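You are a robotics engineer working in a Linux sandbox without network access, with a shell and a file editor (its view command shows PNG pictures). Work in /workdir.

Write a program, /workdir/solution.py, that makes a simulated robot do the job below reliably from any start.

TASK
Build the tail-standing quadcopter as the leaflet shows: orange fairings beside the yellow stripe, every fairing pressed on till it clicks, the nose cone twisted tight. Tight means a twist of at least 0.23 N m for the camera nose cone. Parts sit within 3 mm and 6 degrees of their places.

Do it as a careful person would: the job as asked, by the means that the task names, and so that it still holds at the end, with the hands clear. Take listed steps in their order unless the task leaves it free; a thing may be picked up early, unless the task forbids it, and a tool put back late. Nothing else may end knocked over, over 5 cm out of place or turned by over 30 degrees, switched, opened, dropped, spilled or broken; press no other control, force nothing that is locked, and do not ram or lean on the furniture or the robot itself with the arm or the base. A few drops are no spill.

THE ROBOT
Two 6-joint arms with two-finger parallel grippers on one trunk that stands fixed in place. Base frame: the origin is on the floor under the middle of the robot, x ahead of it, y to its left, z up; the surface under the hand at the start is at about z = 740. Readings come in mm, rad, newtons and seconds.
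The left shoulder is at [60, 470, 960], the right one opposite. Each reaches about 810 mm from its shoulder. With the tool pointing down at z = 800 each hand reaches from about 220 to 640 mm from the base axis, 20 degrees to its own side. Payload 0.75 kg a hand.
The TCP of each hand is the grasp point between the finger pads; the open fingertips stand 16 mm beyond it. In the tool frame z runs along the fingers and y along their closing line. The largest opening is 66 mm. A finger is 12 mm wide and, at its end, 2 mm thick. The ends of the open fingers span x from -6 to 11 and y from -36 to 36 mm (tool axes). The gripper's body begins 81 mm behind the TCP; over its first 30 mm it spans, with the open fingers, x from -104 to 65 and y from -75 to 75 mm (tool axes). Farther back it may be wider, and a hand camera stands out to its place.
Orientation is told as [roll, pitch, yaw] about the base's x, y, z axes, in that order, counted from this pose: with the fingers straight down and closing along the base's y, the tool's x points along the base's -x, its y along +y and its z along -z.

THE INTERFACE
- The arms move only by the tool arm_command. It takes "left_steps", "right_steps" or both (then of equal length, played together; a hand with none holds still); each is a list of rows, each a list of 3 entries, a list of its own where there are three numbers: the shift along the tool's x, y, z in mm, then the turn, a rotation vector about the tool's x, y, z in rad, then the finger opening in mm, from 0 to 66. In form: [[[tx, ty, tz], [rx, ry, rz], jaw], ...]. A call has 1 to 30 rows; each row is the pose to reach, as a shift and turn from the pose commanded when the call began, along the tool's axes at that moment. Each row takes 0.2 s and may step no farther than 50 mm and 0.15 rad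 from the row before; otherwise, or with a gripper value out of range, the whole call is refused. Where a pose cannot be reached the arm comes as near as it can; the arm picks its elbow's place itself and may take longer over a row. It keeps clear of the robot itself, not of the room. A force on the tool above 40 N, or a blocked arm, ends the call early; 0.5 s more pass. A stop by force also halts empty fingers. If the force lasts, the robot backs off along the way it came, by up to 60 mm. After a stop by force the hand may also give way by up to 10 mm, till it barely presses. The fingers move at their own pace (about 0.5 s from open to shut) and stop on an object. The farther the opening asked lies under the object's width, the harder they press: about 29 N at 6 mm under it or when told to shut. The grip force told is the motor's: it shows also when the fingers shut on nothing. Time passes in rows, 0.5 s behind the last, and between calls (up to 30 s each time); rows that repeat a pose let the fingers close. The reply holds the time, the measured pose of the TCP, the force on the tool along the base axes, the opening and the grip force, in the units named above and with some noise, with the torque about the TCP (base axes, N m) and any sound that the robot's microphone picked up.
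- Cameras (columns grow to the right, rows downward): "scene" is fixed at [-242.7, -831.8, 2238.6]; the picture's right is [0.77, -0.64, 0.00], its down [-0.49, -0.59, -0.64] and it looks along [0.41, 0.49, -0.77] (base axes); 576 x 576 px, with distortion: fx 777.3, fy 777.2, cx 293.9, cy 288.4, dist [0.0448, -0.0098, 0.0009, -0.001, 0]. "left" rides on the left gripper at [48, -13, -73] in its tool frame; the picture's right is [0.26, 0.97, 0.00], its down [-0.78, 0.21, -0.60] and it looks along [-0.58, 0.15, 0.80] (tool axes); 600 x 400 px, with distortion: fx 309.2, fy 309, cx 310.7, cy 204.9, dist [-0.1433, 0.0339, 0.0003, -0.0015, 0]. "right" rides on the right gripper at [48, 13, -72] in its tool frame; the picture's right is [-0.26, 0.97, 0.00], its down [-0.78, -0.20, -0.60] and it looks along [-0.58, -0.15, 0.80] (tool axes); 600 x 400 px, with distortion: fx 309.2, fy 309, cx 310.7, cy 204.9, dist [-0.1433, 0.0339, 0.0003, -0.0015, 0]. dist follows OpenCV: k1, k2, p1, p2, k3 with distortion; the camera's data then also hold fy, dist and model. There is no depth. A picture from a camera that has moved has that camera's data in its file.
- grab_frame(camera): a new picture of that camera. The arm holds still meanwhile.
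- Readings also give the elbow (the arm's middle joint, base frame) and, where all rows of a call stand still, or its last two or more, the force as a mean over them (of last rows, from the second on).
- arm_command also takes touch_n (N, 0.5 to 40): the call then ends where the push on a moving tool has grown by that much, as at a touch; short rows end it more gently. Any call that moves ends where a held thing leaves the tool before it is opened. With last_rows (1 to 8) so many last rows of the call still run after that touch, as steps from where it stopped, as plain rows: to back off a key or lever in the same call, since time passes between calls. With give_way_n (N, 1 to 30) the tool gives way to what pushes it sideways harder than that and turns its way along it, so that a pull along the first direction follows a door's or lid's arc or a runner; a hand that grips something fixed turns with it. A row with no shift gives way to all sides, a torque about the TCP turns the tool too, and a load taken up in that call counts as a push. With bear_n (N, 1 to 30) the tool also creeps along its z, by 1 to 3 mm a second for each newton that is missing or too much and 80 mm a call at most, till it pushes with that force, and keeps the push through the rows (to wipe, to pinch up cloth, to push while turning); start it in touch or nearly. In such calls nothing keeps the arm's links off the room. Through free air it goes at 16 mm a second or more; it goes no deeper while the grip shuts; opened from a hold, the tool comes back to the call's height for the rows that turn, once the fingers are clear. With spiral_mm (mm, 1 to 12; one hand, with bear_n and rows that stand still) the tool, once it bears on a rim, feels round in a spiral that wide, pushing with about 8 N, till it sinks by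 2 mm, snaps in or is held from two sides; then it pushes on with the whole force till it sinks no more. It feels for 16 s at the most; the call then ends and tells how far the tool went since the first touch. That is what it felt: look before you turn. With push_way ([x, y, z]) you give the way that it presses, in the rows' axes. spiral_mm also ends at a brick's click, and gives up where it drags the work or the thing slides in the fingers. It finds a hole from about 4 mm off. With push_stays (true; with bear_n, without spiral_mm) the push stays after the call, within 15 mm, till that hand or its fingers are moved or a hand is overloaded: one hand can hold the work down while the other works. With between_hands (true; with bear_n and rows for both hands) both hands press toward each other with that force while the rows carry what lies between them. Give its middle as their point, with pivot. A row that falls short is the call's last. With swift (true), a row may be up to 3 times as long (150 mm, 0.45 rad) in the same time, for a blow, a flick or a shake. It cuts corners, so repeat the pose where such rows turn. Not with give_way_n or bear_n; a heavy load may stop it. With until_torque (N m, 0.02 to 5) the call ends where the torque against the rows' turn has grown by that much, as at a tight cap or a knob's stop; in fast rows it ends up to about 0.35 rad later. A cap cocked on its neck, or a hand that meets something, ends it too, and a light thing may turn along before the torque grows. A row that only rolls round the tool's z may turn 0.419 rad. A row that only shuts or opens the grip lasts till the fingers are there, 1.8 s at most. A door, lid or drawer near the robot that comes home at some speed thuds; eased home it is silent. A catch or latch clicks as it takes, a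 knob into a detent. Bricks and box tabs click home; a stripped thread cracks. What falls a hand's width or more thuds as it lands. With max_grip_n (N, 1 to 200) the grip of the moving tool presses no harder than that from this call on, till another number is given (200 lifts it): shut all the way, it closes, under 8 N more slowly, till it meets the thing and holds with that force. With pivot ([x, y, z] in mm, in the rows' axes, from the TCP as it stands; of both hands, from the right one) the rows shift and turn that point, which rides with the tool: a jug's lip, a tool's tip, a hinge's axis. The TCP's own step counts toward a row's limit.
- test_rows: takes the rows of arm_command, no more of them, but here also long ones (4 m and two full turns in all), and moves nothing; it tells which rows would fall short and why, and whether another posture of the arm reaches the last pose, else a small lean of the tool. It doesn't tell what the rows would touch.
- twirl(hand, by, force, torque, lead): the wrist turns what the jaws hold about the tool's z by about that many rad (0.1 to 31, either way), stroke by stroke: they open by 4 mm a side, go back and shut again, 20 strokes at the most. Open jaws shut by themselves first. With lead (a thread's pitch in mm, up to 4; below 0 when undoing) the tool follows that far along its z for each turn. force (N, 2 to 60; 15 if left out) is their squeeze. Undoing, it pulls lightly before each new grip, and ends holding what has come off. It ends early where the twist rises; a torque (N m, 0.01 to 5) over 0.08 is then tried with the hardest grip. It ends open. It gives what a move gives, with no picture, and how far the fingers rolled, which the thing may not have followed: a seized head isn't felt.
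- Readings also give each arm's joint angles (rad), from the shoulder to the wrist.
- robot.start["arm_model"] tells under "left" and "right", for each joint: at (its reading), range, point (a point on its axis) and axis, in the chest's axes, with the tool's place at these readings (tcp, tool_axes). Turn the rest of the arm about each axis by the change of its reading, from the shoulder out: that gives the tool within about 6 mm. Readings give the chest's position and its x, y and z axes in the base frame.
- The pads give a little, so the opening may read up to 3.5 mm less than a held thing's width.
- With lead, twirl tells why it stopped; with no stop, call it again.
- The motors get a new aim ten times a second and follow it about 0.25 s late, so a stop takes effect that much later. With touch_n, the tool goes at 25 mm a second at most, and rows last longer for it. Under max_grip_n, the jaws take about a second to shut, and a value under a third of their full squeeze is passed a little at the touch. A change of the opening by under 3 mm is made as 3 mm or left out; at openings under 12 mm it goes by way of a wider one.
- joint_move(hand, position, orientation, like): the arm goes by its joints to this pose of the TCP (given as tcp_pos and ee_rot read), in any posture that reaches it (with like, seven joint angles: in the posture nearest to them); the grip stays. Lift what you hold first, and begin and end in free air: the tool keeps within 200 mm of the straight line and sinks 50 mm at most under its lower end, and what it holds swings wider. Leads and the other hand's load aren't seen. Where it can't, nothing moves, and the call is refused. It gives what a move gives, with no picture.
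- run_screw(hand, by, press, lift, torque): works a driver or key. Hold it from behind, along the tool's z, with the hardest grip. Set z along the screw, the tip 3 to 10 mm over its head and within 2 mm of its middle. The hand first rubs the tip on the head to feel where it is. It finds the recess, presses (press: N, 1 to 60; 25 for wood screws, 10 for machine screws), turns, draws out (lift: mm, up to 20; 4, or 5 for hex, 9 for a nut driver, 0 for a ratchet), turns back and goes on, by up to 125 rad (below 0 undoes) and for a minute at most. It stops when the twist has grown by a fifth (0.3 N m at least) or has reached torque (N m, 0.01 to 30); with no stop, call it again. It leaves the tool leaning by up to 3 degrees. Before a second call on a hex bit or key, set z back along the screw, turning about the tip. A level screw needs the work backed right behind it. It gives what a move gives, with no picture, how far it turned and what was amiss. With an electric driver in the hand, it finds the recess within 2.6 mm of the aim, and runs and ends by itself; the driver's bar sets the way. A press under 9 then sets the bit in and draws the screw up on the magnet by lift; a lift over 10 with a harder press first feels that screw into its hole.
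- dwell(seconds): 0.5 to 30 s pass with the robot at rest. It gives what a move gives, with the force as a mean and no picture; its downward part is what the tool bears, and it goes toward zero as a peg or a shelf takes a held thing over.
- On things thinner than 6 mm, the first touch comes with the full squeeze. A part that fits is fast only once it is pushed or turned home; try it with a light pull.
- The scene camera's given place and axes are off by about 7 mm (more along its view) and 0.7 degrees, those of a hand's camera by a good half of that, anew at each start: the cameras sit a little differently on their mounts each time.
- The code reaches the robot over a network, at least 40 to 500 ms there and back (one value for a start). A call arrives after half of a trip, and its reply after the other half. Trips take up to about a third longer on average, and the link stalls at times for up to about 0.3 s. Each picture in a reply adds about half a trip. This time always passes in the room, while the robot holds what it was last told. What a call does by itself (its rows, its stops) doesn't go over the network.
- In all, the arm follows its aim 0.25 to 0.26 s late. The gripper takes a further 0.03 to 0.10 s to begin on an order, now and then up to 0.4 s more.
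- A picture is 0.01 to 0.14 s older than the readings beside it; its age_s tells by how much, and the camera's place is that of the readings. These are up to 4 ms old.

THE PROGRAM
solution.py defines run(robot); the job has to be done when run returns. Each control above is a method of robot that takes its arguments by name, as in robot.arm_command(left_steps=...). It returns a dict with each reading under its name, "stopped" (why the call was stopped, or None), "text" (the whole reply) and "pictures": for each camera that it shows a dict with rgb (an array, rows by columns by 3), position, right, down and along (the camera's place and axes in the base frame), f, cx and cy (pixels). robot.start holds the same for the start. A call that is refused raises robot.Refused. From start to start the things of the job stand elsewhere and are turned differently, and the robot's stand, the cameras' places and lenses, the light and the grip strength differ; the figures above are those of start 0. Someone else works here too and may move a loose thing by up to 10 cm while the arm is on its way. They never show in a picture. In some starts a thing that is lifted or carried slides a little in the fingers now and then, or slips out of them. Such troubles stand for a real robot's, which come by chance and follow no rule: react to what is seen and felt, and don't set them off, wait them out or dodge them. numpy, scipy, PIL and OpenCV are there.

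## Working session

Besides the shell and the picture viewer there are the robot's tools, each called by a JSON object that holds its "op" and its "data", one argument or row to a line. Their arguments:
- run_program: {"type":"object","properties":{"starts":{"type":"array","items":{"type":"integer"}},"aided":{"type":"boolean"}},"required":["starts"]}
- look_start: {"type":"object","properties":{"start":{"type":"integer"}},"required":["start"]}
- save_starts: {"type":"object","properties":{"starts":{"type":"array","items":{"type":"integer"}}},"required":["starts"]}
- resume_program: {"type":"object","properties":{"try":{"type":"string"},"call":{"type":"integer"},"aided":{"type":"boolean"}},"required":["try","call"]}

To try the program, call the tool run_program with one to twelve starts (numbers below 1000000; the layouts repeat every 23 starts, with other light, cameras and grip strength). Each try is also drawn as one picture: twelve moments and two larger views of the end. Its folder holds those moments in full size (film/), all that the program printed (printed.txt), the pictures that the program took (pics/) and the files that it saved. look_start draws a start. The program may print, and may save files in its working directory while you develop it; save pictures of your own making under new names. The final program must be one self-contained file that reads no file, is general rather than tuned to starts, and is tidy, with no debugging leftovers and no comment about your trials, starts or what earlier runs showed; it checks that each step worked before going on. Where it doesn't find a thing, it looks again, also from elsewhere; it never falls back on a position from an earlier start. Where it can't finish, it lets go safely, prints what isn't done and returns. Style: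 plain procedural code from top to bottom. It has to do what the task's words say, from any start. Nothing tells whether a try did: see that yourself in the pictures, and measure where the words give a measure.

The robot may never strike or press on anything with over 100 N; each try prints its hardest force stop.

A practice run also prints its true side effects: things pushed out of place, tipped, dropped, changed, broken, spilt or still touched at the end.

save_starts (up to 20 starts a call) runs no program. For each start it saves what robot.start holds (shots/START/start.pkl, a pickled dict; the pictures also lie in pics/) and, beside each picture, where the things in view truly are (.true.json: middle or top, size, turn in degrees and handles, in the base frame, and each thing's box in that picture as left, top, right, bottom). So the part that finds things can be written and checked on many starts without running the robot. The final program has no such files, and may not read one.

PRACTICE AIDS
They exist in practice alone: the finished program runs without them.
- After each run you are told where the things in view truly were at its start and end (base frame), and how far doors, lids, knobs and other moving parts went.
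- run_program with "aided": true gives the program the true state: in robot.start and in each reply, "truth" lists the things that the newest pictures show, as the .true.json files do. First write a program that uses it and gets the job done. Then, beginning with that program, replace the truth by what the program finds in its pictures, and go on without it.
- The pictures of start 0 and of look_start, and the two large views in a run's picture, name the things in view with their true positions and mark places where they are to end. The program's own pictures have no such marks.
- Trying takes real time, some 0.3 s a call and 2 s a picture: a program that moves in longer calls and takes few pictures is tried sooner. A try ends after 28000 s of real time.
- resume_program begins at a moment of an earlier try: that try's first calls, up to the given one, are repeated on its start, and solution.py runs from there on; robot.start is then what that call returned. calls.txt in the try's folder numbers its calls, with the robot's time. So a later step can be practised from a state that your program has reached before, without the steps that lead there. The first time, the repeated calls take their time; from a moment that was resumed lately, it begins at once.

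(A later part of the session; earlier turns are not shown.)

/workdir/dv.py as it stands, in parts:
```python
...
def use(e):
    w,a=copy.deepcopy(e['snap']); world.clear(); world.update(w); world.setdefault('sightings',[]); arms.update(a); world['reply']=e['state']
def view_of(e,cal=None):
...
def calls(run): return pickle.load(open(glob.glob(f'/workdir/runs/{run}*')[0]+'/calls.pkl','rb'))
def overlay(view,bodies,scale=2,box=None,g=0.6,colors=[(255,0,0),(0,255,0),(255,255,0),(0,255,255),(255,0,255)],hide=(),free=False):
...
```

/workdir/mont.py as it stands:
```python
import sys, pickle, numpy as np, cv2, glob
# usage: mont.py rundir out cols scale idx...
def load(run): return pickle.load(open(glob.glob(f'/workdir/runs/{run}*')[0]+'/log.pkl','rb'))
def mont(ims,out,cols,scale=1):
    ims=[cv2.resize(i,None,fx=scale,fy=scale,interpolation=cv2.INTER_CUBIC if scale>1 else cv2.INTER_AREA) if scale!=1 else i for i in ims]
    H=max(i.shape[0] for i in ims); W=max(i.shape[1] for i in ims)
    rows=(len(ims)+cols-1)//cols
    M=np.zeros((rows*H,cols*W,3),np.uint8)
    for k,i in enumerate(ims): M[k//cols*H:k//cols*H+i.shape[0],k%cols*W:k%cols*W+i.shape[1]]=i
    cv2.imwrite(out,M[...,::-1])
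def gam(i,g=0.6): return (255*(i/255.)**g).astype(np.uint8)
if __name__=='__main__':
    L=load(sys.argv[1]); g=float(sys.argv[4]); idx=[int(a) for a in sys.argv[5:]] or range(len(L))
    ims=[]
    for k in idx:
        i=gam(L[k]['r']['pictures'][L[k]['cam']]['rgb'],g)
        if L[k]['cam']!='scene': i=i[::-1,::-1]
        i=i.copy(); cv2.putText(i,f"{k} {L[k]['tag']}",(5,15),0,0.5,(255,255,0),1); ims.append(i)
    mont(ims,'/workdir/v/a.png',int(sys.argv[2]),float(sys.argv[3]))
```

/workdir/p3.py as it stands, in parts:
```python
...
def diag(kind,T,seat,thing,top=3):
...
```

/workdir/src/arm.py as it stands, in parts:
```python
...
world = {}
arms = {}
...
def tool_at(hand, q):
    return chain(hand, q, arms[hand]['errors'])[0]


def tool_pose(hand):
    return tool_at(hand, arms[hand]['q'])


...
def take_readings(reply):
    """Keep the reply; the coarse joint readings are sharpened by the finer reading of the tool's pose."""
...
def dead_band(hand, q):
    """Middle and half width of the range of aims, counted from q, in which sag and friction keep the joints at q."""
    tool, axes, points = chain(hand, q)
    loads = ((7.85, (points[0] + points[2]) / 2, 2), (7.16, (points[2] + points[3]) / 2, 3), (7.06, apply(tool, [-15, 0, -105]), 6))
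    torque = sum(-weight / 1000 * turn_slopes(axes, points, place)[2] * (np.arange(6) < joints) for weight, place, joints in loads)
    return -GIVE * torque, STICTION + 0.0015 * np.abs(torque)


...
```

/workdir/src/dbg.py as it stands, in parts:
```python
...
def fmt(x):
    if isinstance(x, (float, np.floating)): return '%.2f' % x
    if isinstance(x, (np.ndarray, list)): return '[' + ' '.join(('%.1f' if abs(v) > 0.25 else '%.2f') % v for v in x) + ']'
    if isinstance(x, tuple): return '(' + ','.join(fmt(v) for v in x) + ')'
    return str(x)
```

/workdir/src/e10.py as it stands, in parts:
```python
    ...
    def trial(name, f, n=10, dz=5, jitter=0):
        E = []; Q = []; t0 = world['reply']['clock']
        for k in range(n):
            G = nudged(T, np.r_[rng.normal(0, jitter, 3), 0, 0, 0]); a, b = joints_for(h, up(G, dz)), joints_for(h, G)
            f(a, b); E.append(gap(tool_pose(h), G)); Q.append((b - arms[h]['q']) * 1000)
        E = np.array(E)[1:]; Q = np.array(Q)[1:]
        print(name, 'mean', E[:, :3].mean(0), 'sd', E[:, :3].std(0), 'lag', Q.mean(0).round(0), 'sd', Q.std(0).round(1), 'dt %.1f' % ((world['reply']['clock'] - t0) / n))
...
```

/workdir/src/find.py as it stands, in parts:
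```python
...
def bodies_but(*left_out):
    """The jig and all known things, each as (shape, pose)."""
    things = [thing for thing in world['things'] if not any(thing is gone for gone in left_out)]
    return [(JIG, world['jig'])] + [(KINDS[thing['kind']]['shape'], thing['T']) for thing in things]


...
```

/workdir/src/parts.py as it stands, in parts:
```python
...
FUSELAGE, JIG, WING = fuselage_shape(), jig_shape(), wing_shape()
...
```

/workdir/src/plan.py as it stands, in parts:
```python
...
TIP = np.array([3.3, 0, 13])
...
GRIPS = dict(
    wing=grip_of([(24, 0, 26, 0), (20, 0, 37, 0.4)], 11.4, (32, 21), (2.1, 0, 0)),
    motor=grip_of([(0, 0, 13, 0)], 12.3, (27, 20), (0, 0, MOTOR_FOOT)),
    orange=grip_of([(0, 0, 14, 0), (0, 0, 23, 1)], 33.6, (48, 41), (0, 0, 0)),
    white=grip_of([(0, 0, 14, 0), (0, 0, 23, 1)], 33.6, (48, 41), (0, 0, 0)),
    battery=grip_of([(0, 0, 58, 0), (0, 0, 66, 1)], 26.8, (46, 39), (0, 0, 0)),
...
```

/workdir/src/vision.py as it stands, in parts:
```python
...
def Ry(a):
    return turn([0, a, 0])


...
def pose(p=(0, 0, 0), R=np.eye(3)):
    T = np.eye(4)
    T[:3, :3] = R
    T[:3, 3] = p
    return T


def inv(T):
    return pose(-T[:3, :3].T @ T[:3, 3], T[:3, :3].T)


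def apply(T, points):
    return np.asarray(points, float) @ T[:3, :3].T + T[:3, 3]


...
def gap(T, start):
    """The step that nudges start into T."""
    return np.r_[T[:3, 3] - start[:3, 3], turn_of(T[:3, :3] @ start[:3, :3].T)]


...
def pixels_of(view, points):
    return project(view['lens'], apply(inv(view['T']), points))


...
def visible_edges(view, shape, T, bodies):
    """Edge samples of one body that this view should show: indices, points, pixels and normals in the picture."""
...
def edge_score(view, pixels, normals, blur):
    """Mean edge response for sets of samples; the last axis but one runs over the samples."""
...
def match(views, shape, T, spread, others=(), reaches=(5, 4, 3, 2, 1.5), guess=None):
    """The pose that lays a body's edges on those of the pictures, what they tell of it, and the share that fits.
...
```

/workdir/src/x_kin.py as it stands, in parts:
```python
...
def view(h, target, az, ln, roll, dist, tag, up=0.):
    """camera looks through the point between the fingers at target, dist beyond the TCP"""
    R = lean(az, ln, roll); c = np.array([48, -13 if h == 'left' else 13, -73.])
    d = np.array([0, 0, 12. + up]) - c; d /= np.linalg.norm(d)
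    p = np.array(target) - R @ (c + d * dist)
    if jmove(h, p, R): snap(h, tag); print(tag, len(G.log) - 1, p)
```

View /workdir/v/a.png

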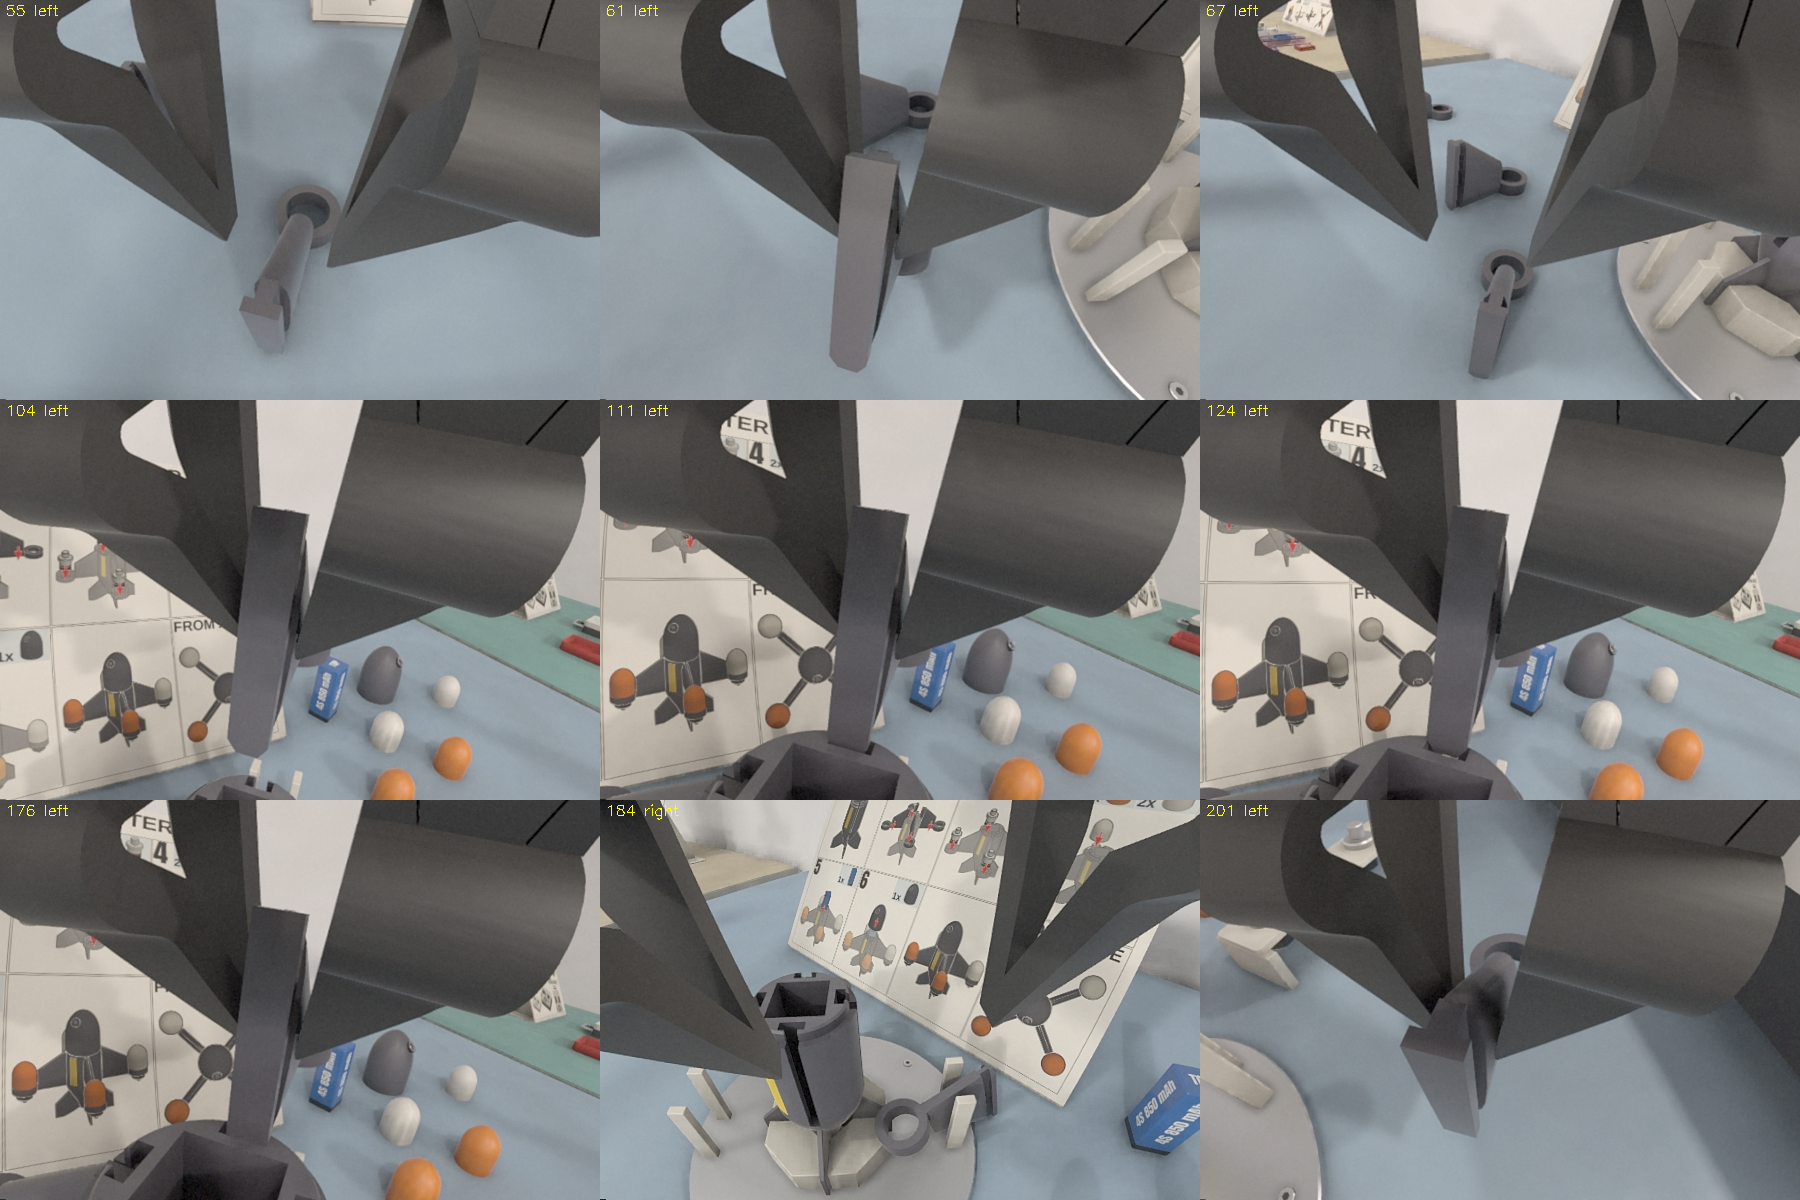

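```bash
cd /workdir && cat > jl.py <<'E'
from dv import *
C=calls(sys.argv[1]); L=load(sys.argv[1]); h=sys.argv[2]; a,b=int(sys.argv[3]),int(sys.argv[4])
e=min(L,key=lambda e:abs(e['n']-b)); use(e)
grip=arms[h]['held']['grip'] if arms[h]['held'] else pose(TIP); foot=GRIPS[arms[h]['held']['kind']]['foot'] if arms[h]['held'] else np.zeros(3)
for k,c in enumerate(C[:-1]):
    if a<=c['n']<=b and c['name']!='grab_frame':
        take_readings(c['r']); q=arms[h]['q']; aim=C[k+1]['aim'][h]; m,hw=dead_band(h,q)
        P=apply(tool_pose(h)@grip,foot)-world['jig'][:3,3]; Pa=apply(tool_at(h,aim-m)@grip,foot)-world['jig'][:3,3]
        print(c['n'],fmt(P),'aim-',fmt(Pa-P),'lead/hw',fmt((aim-q-m)/hw),fmt(np.array(c['r'][h+'_wrist_force'])),fmt(np.array(c['r'][h+'_moment'])),c['r'][h+'_gripper_width'])
print(fmt(q),fmt(hw*1000))
E
python3 jl.py 022 left 105 124;python3 jl.py 022 left 172 177; python3 jl.py 022 left 217 223;  python3 jl.py 022 right 80 85
```

```text
105 [13.9 -14.4 148.4] aim- [3.4 1.1 -6.3] lead/hw [1.3 0.8 -0.3 -0.4 -3.7 0.6] [-15.1 13.9 -0.3] [0.14 0.14 0.06] 11.4
106 [13.0 -15.6 138.9] aim- [1.0 2.1 -1.7] lead/hw [0.7 0.01 0.5 1.0 0.09 0.4] [2.5 -2.7 -0.4] [-0.17 0.03 0.05] 11.4
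107 [14.1 -14.2 139.4] aim- [1.2 1.6 -1.2] lead/hw [0.9 -0.12 0.9 -1.2 -2.1 1.3] [10.0 -11.5 1.8] [0.12 0.06 0.07] 11.4
108 [15.3 -15.0 141.4] aim- [0.6 2.5 -2.6] lead/hw [0.8 0.04 0.6 0.7 0.4 0.4] [6.3 -7.9 1.1] [0.09 0.09 0.07] 11.4
109 [15.1 -14.1 140.2] aim- [0.6 2.1 -2.1] lead/hw [0.9 -0.12 1.1 -0.6 -1.3 0.19] [5.5 -7.3 1.0] [-0.01 -0.02 0.07] 11.4
110 [15.4 -14.2 133.3] aim- [0.3 2.2 -6.1] lead/hw [0.7 0.18 1.5 -0.18 -2.9 0.3] [5.2 -6.5 1.8] [0.14 0.12 0.05] 11.4
112 [15.2 -13.7 149.8] aim- [-1.4 -3.7 13.5] lead/hw [-1.4 -1.2 -0.24 -0.24 -0.3 -0.6] [-0.5 0.20 -6.1] [-0.09 -0.07 -0.04] 11.4
113 [12.7 -16.0 139.2] aim- [0.23 2.3 -2.0] lead/hw [0.4 -0.13 1.0 2.0 -0.3 -0.7] [6.3 -7.3 0.9] [0.07 0.04 0.08] 11.4
114 [14.2 -13.7 141.9] aim- [-0.4 1.1 -3.9] lead/hw [0.3 0.01 1.3 -0.9 -2.3 0.12] [7.4 -7.2 2.3] [0.06 0.16 0.00] 11.4
115 [13.6 -14.1 139.1] aim- [0.07 1.0 -2.2] lead/hw [0.3 -0.07 1.0 -0.3 -1.9 0.6] [3.3 -3.7 0.7] [-0.02 -0.06 0.00] 11.4
116 [14.4 -14.6 140.5] aim- [-0.4 1.3 -2.7] lead/hw [0.4 -0.05 1.0 -0.8 -0.9 0.3] [5.7 -5.5 0.8] [-0.07 0.07 0.01] 11.4
117 [14.9 -15.3 134.5] aim- [-1.1 2.2 -7.9] lead/hw [0.4 0.24 1.8 -1.0 -2.4 0.3] [4.7 -3.8 2.3] [0.06 0.18 0.02] 11.4
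119 [14.6 -14.2 148.7] aim- [-2.5 -2.2 -7.3] lead/hw [-1.3 0.6 0.3 -0.22 -2.0 -1.0] [-8.7 9.2 -0.5] [0.04 0.09 -0.06] 11.4
120 [12.5 -15.6 139.3] aim- [0.6 1.7 -2.2] lead/hw [0.9 -0.11 1.2 -1.3 -2.0 -0.7] [8.6 -8.2 1.6] [0.11 0.13 -0.05] 11.4
121 [13.1 -15.0 137.9] aim- [0.9 1.6 -0.16] lead/hw [0.7 -0.19 0.7 0.7 -0.9 -1.7] [4.3 -4.8 0.10] [-0.12 -0.09 -0.06] 11.4
122 [13.9 -14.4 140.9] aim- [0.5 1.1 -1.5] lead/hw [0.7 -0.13 1.1 -1.3 -2.4 -0.5] [-2.8 2.0 -1.2] [-0.11 -0.04 -0.06] 11.4
123 [14.8 -15.2 135.4] aim- [-0.4 1.9 -7.8] lead/hw [0.7 0.25 1.8 -1.7 -3.6 -0.11] [4.9 -4.9 1.8] [0.07 0.17 -0.04] 11.4
[-0.8 0.9 0.7 0.01 0.9 -0.07] [3.6 15.9 8.3 2.0 2.7 4.0]
172 [12.0 -12.8 148.4] aim- [-0.3 -4.3 14.9] lead/hw [-1.0 -1.1 -1.0 -1.8 -0.4 -0.6] [3.6 -2.4 -4.4] [-0.16 -0.06 -0.05] 11.4
173 [11.9 -13.5 138.8] aim- [-0.18 0.9 -1.5] lead/hw [0.4 -0.22 1.4 -0.6 -2.5 -0.8] [0.5 -0.6 -0.7] [-0.10 -0.09 -0.07] 11.4
174 [11.9 -13.8 140.4] aim- [0.13 1.2 -2.1] lead/hw [0.6 -0.3 1.7 -1.4 -3.6 -0.4] [5.3 -4.9 0.00] [0.04 0.05 -0.07] 11.4
175 [12.1 -15.3 131.7] aim- [-0.09 2.8 -4.4] lead/hw [0.6 0.11 0.9 1.4 0.4 -0.7] [7.1 -8.7 2.6] [0.11 0.11 0.04] 11.4
177 [17.7 -20.8 128.8] aim- [-5.9 8.5 -33.5] lead/hw [0.5 2.2 2.3 1.6 3.4 -0.7] [-0.5 -1.2 11.6] [0.17 0.16 0.00] 11.4
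[-0.8 0.9 0.8 0.00 0.7 -0.07] [3.6 15.8 8.3 2.0 2.8 4.0]
218 [13.1 -14.1 148.1] aim- [1.6 -0.8 -5.5] lead/hw [0.22 0.8 -0.7 1.0 -2.8 -1.5] [-11.3 12.5 -0.8] [0.12 0.13 -0.03] 11.4
219 [13.0 -14.5 138.7] aim- [-1.2 2.5 -12.1] lead/hw [0.11 0.9 0.7 4.0 -0.02 -3.8] [-1.5 1.0 2.6] [0.02 0.06 -0.03] 11.4
220 [13.5 -13.9 139.8] aim- [-1.2 2.3 -12.0] lead/hw [-0.09 0.9 0.8 5.1 -0.6 -4.1] [0.20 -0.7 3.3] [0.10 0.14 -0.03] 11.4
221 [14.2 -14.2 130.0] aim- [-2.0 2.6 -12.7] lead/hw [-0.10 0.8 1.3 3.9 -1.2 -3.5] [1.9 -1.6 3.6] [0.12 0.14 -0.05] 11.4
223 [14.0 -14.2 103.8] aim- [-2.3 2.9 -12.5] lead/hw [-0.06 0.8 1.1 3.9 -0.7 -3.5] [1.2 -0.8 2.9] [0.14 0.11 -0.02] 11.4
[-0.8 0.9 1.0 -0.00 0.5 -0.07] [3.6 15.6 8.2 2.0 2.8 4.0]
80 [14.8 14.0 149.1] aim- [-1.3 2.8 -6.7] lead/hw [0.9 0.9 -0.5 3.5 -2.4 -2.7] [-12.8 -11.8 0.9] [-0.10 0.17 -0.03] 11.4
81 [14.8 12.8 136.5] aim- [-2.4 -0.6 -10.0] lead/hw [0.6 0.7 1.0 -0.3 -1.5 -0.7] [1.9 2.2 3.7] [-0.04 0.12 -0.07] 11.4
82 [14.7 14.0 140.4] aim- [-2.6 -0.9 -11.8] lead/hw [0.6 1.0 0.4 -0.8 0.8 -0.7] [-0.20 -0.6 2.7] [-0.11 0.13 -0.07] 11.4
83 [15.4 14.6 129.7] aim- [-3.4 -1.6 -12.4] lead/hw [0.7 0.8 1.1 -1.3 0.14 -0.6] [0.3 1.1 3.8] [-0.12 0.15 -0.10] 11.4
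85 [14.6 14.5 103.8] aim- [-2.9 -1.8 -12.4] lead/hw [0.6 0.9 0.7 -3.0 0.09 0.7] [0.4 1.8 3.8] [-0.15 0.17 -0.04] 11.4
[0.8 0.9 1.0 0.02 0.5 -0.01] [3.6 15.5 8.2 2.0 2.8 4.0]
```

```bash
cd /workdir && python3 - <<'E'
from dv import *
L=load('022'); ims=[]
for n in (104,111,124,176,217,222):
    e=[x for x in L if x['n']==n][0]; v=view_of(e)
    h=e['cam']; regard=dict(v); T=tool_pose(h)@arms[h]['held']['grip']
    B=[(FUSELAGE,world['fuselage']),(WING,T)]
    c=apply(T,[2,0,3])
    ims.append(np.vstack([overlay(v,[],5,(c,110,70),0.5),overlay(v,B,5,(c,110,70),0.5)]))
mont(ims,'v/a.png',3)
E
```

```text
(no output)
```

View /workdir/v/a.png

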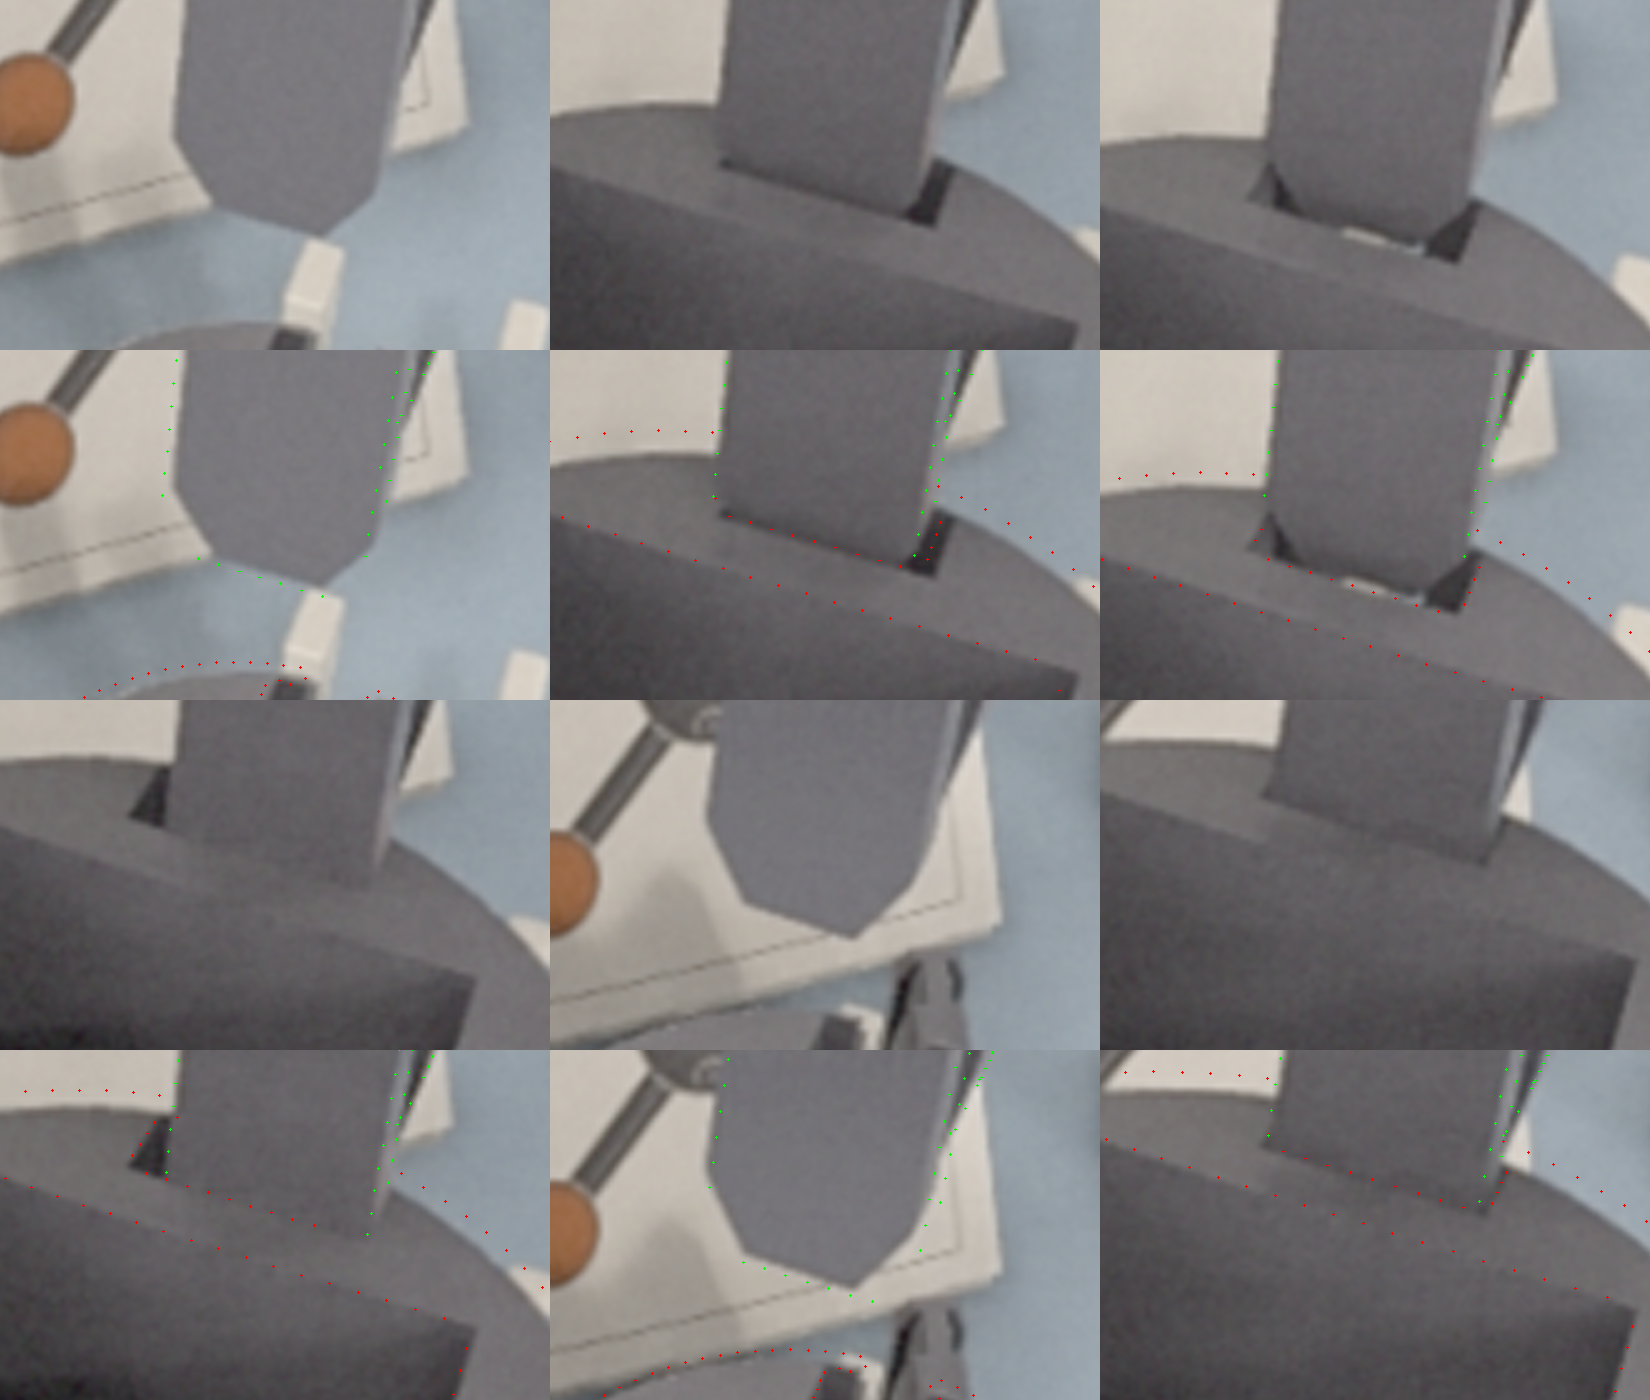

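```bash
cd /workdir && cat > h1.py <<'E'
from dv import *
def slips(view, shape, grip, others):
    """Poses in the tool's frame that a part may have slid to between the fingers, the best fitting first."""
    steps = np.arange(-18, 18.1, 1.0)
    shifts = np.array([(x, 0, z) for x in steps for z in steps])
    trials = []
    for tilt in np.arange(-0.9, 0.91, 0.05):
        T = pose(TIP, Ry(tilt)) @ pose(-TIP) @ grip
        _, points, _, normals = visible_edges(view, shape, T, [(shape, T)] + others)
        if len(points) > 20:
            points, normals = points[::len(points) // 120 + 1], normals[::len(points) // 120 + 1]
            score = edge_score(view, pixels_of(view, apply(T, points) + shifts[:, None]), normals, 2.0)
            trials.append((score.max(), pose(shifts[score.argmax()]) @ T, tilt, shifts[score.argmax()]))
    return sorted(trials, key=lambda trial: -trial[0])
L=load('022'); ims=[]
for n in map(int,sys.argv[1:]):
    e=[x for x in L if x['n']==n][0]; view=view_of(e); hand=e['cam']; thing=arms[hand]['held']; tool=tool_pose(hand); grip=thing['grip']; shape=WING
    local = dict(view, T=inv(tool) @ view['T'])
    others = [(body, inv(tool) @ T) for body, T in bodies_but(thing)]
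    lever = np.eye(6); lever[:3, 3:] = np.cross(TIP - grip[:3, 3], np.eye(3)).T
    spread = lever @ np.diag([1.5, 0.6, 1.5, 0.015, 0.05, 0.015]) ** 2 @ lever.T
    t=time.time(); tr=slips(local,shape,grip,others); print(time.time()-t)
    fits=[]
    for s,T,tilt,sh in tr[:10]:
        f=match([local],shape,T,spread,others,(6,4,3,2,1.5)); fits.append(f); print('%.3f %.2f'%(s,tilt),sh,'%.2f %.0f'%(f['share'],f['count']),fmt(gap(f['T'],grip)))
    f=max(fits,key=lambda f:f['count']*f['share'])
    ims.append(overlay(view,[(WING,tool@f['T'])],3,(apply(tool,[0,0,20]),260,300),0.5,free=True))
mont(ims,'v/a.png',3)
E
python3 h1.py 61 201
```

```text
0.4816935062408447
0.316 0.60 [4. 0. 9.] 0.74 171 [14.5 -0.01 -9.0 0.00 0.6 0.00]
0.307 0.55 [4. 0. 8.] 0.74 172 [14.5 -0.01 -9.0 0.00 0.6 0.00]
0.290 0.50 [3. 0. 7.] 0.74 170 [14.6 -0.01 -9.0 0.00 0.6 0.00]
0.284 0.65 [4. 0. 8.] 0.64 147 [14.6 -0.4 -10.8 0.01 0.6 -0.01]
0.274 0.45 [3. 0. 7.] 0.63 143 [14.4 0.13 -8.0 -0.00 0.6 0.01]
0.246 0.40 [2. 0. 7.] 0.64 145 [14.3 0.14 -7.9 -0.00 0.6 0.01]
0.246 0.70 [4. 0. 9.] 0.56 130 [14.6 -0.3 -11.1 0.01 0.7 -0.01]
0.223 0.75 [ 4.  0. 10.] 0.57 132 [14.6 -0.3 -11.2 0.01 0.7 -0.01]
0.219 0.35 [-2.  0.  5.] 0.40 67 [5.9 1.1 -5.3 -0.03 0.3 -0.00]
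0.206 0.80 [3. 0. 9.] 0.46 108 [14.8 -0.7 -15.2 0.02 0.7 -0.02]
0.4836440086364746
0.309 0.00 [0. 0. 1.] 0.75 185 [0.6 -0.13 0.05 0.00 0.00 0.00]
0.227 0.05 [ 1.  0. -3.] 0.75 185 [0.6 -0.14 0.01 0.00 0.00 0.00]
0.188 -0.05 [0. 0. 3.] 0.75 185 [0.6 -0.12 0.07 0.00 0.00 0.00]
0.163 0.10 [ 0.  0. -6.] 0.59 121 [1.9 -0.6 -6.8 0.03 0.07 0.00]
0.138 0.15 [-1.  0. -8.] 0.26 51 [2.5 -0.3 -11.5 0.00 0.12 0.01]
0.135 -0.10 [-1.  0.  3.] 0.63 157 [0.5 -0.01 0.23 -0.00 -0.00 0.00]
0.120 0.50 [-4.  0. 10.] 0.16 30 [4.9 0.3 -5.2 -0.01 0.5 -0.02]
0.116 0.45 [-3.  0.  8.] 0.16 28 [3.9 0.3 -5.6 -0.01 0.4 -0.02]
0.114 -0.20 [ 2.  0. 13.] 0.24 43 [-3.7 1.8 17.2 -0.02 -0.18 0.01]
0.111 0.40 [-7.  0.  9.] 0.20 31 [0.9 0.5 -3.0 -0.02 0.4 -0.01]
```

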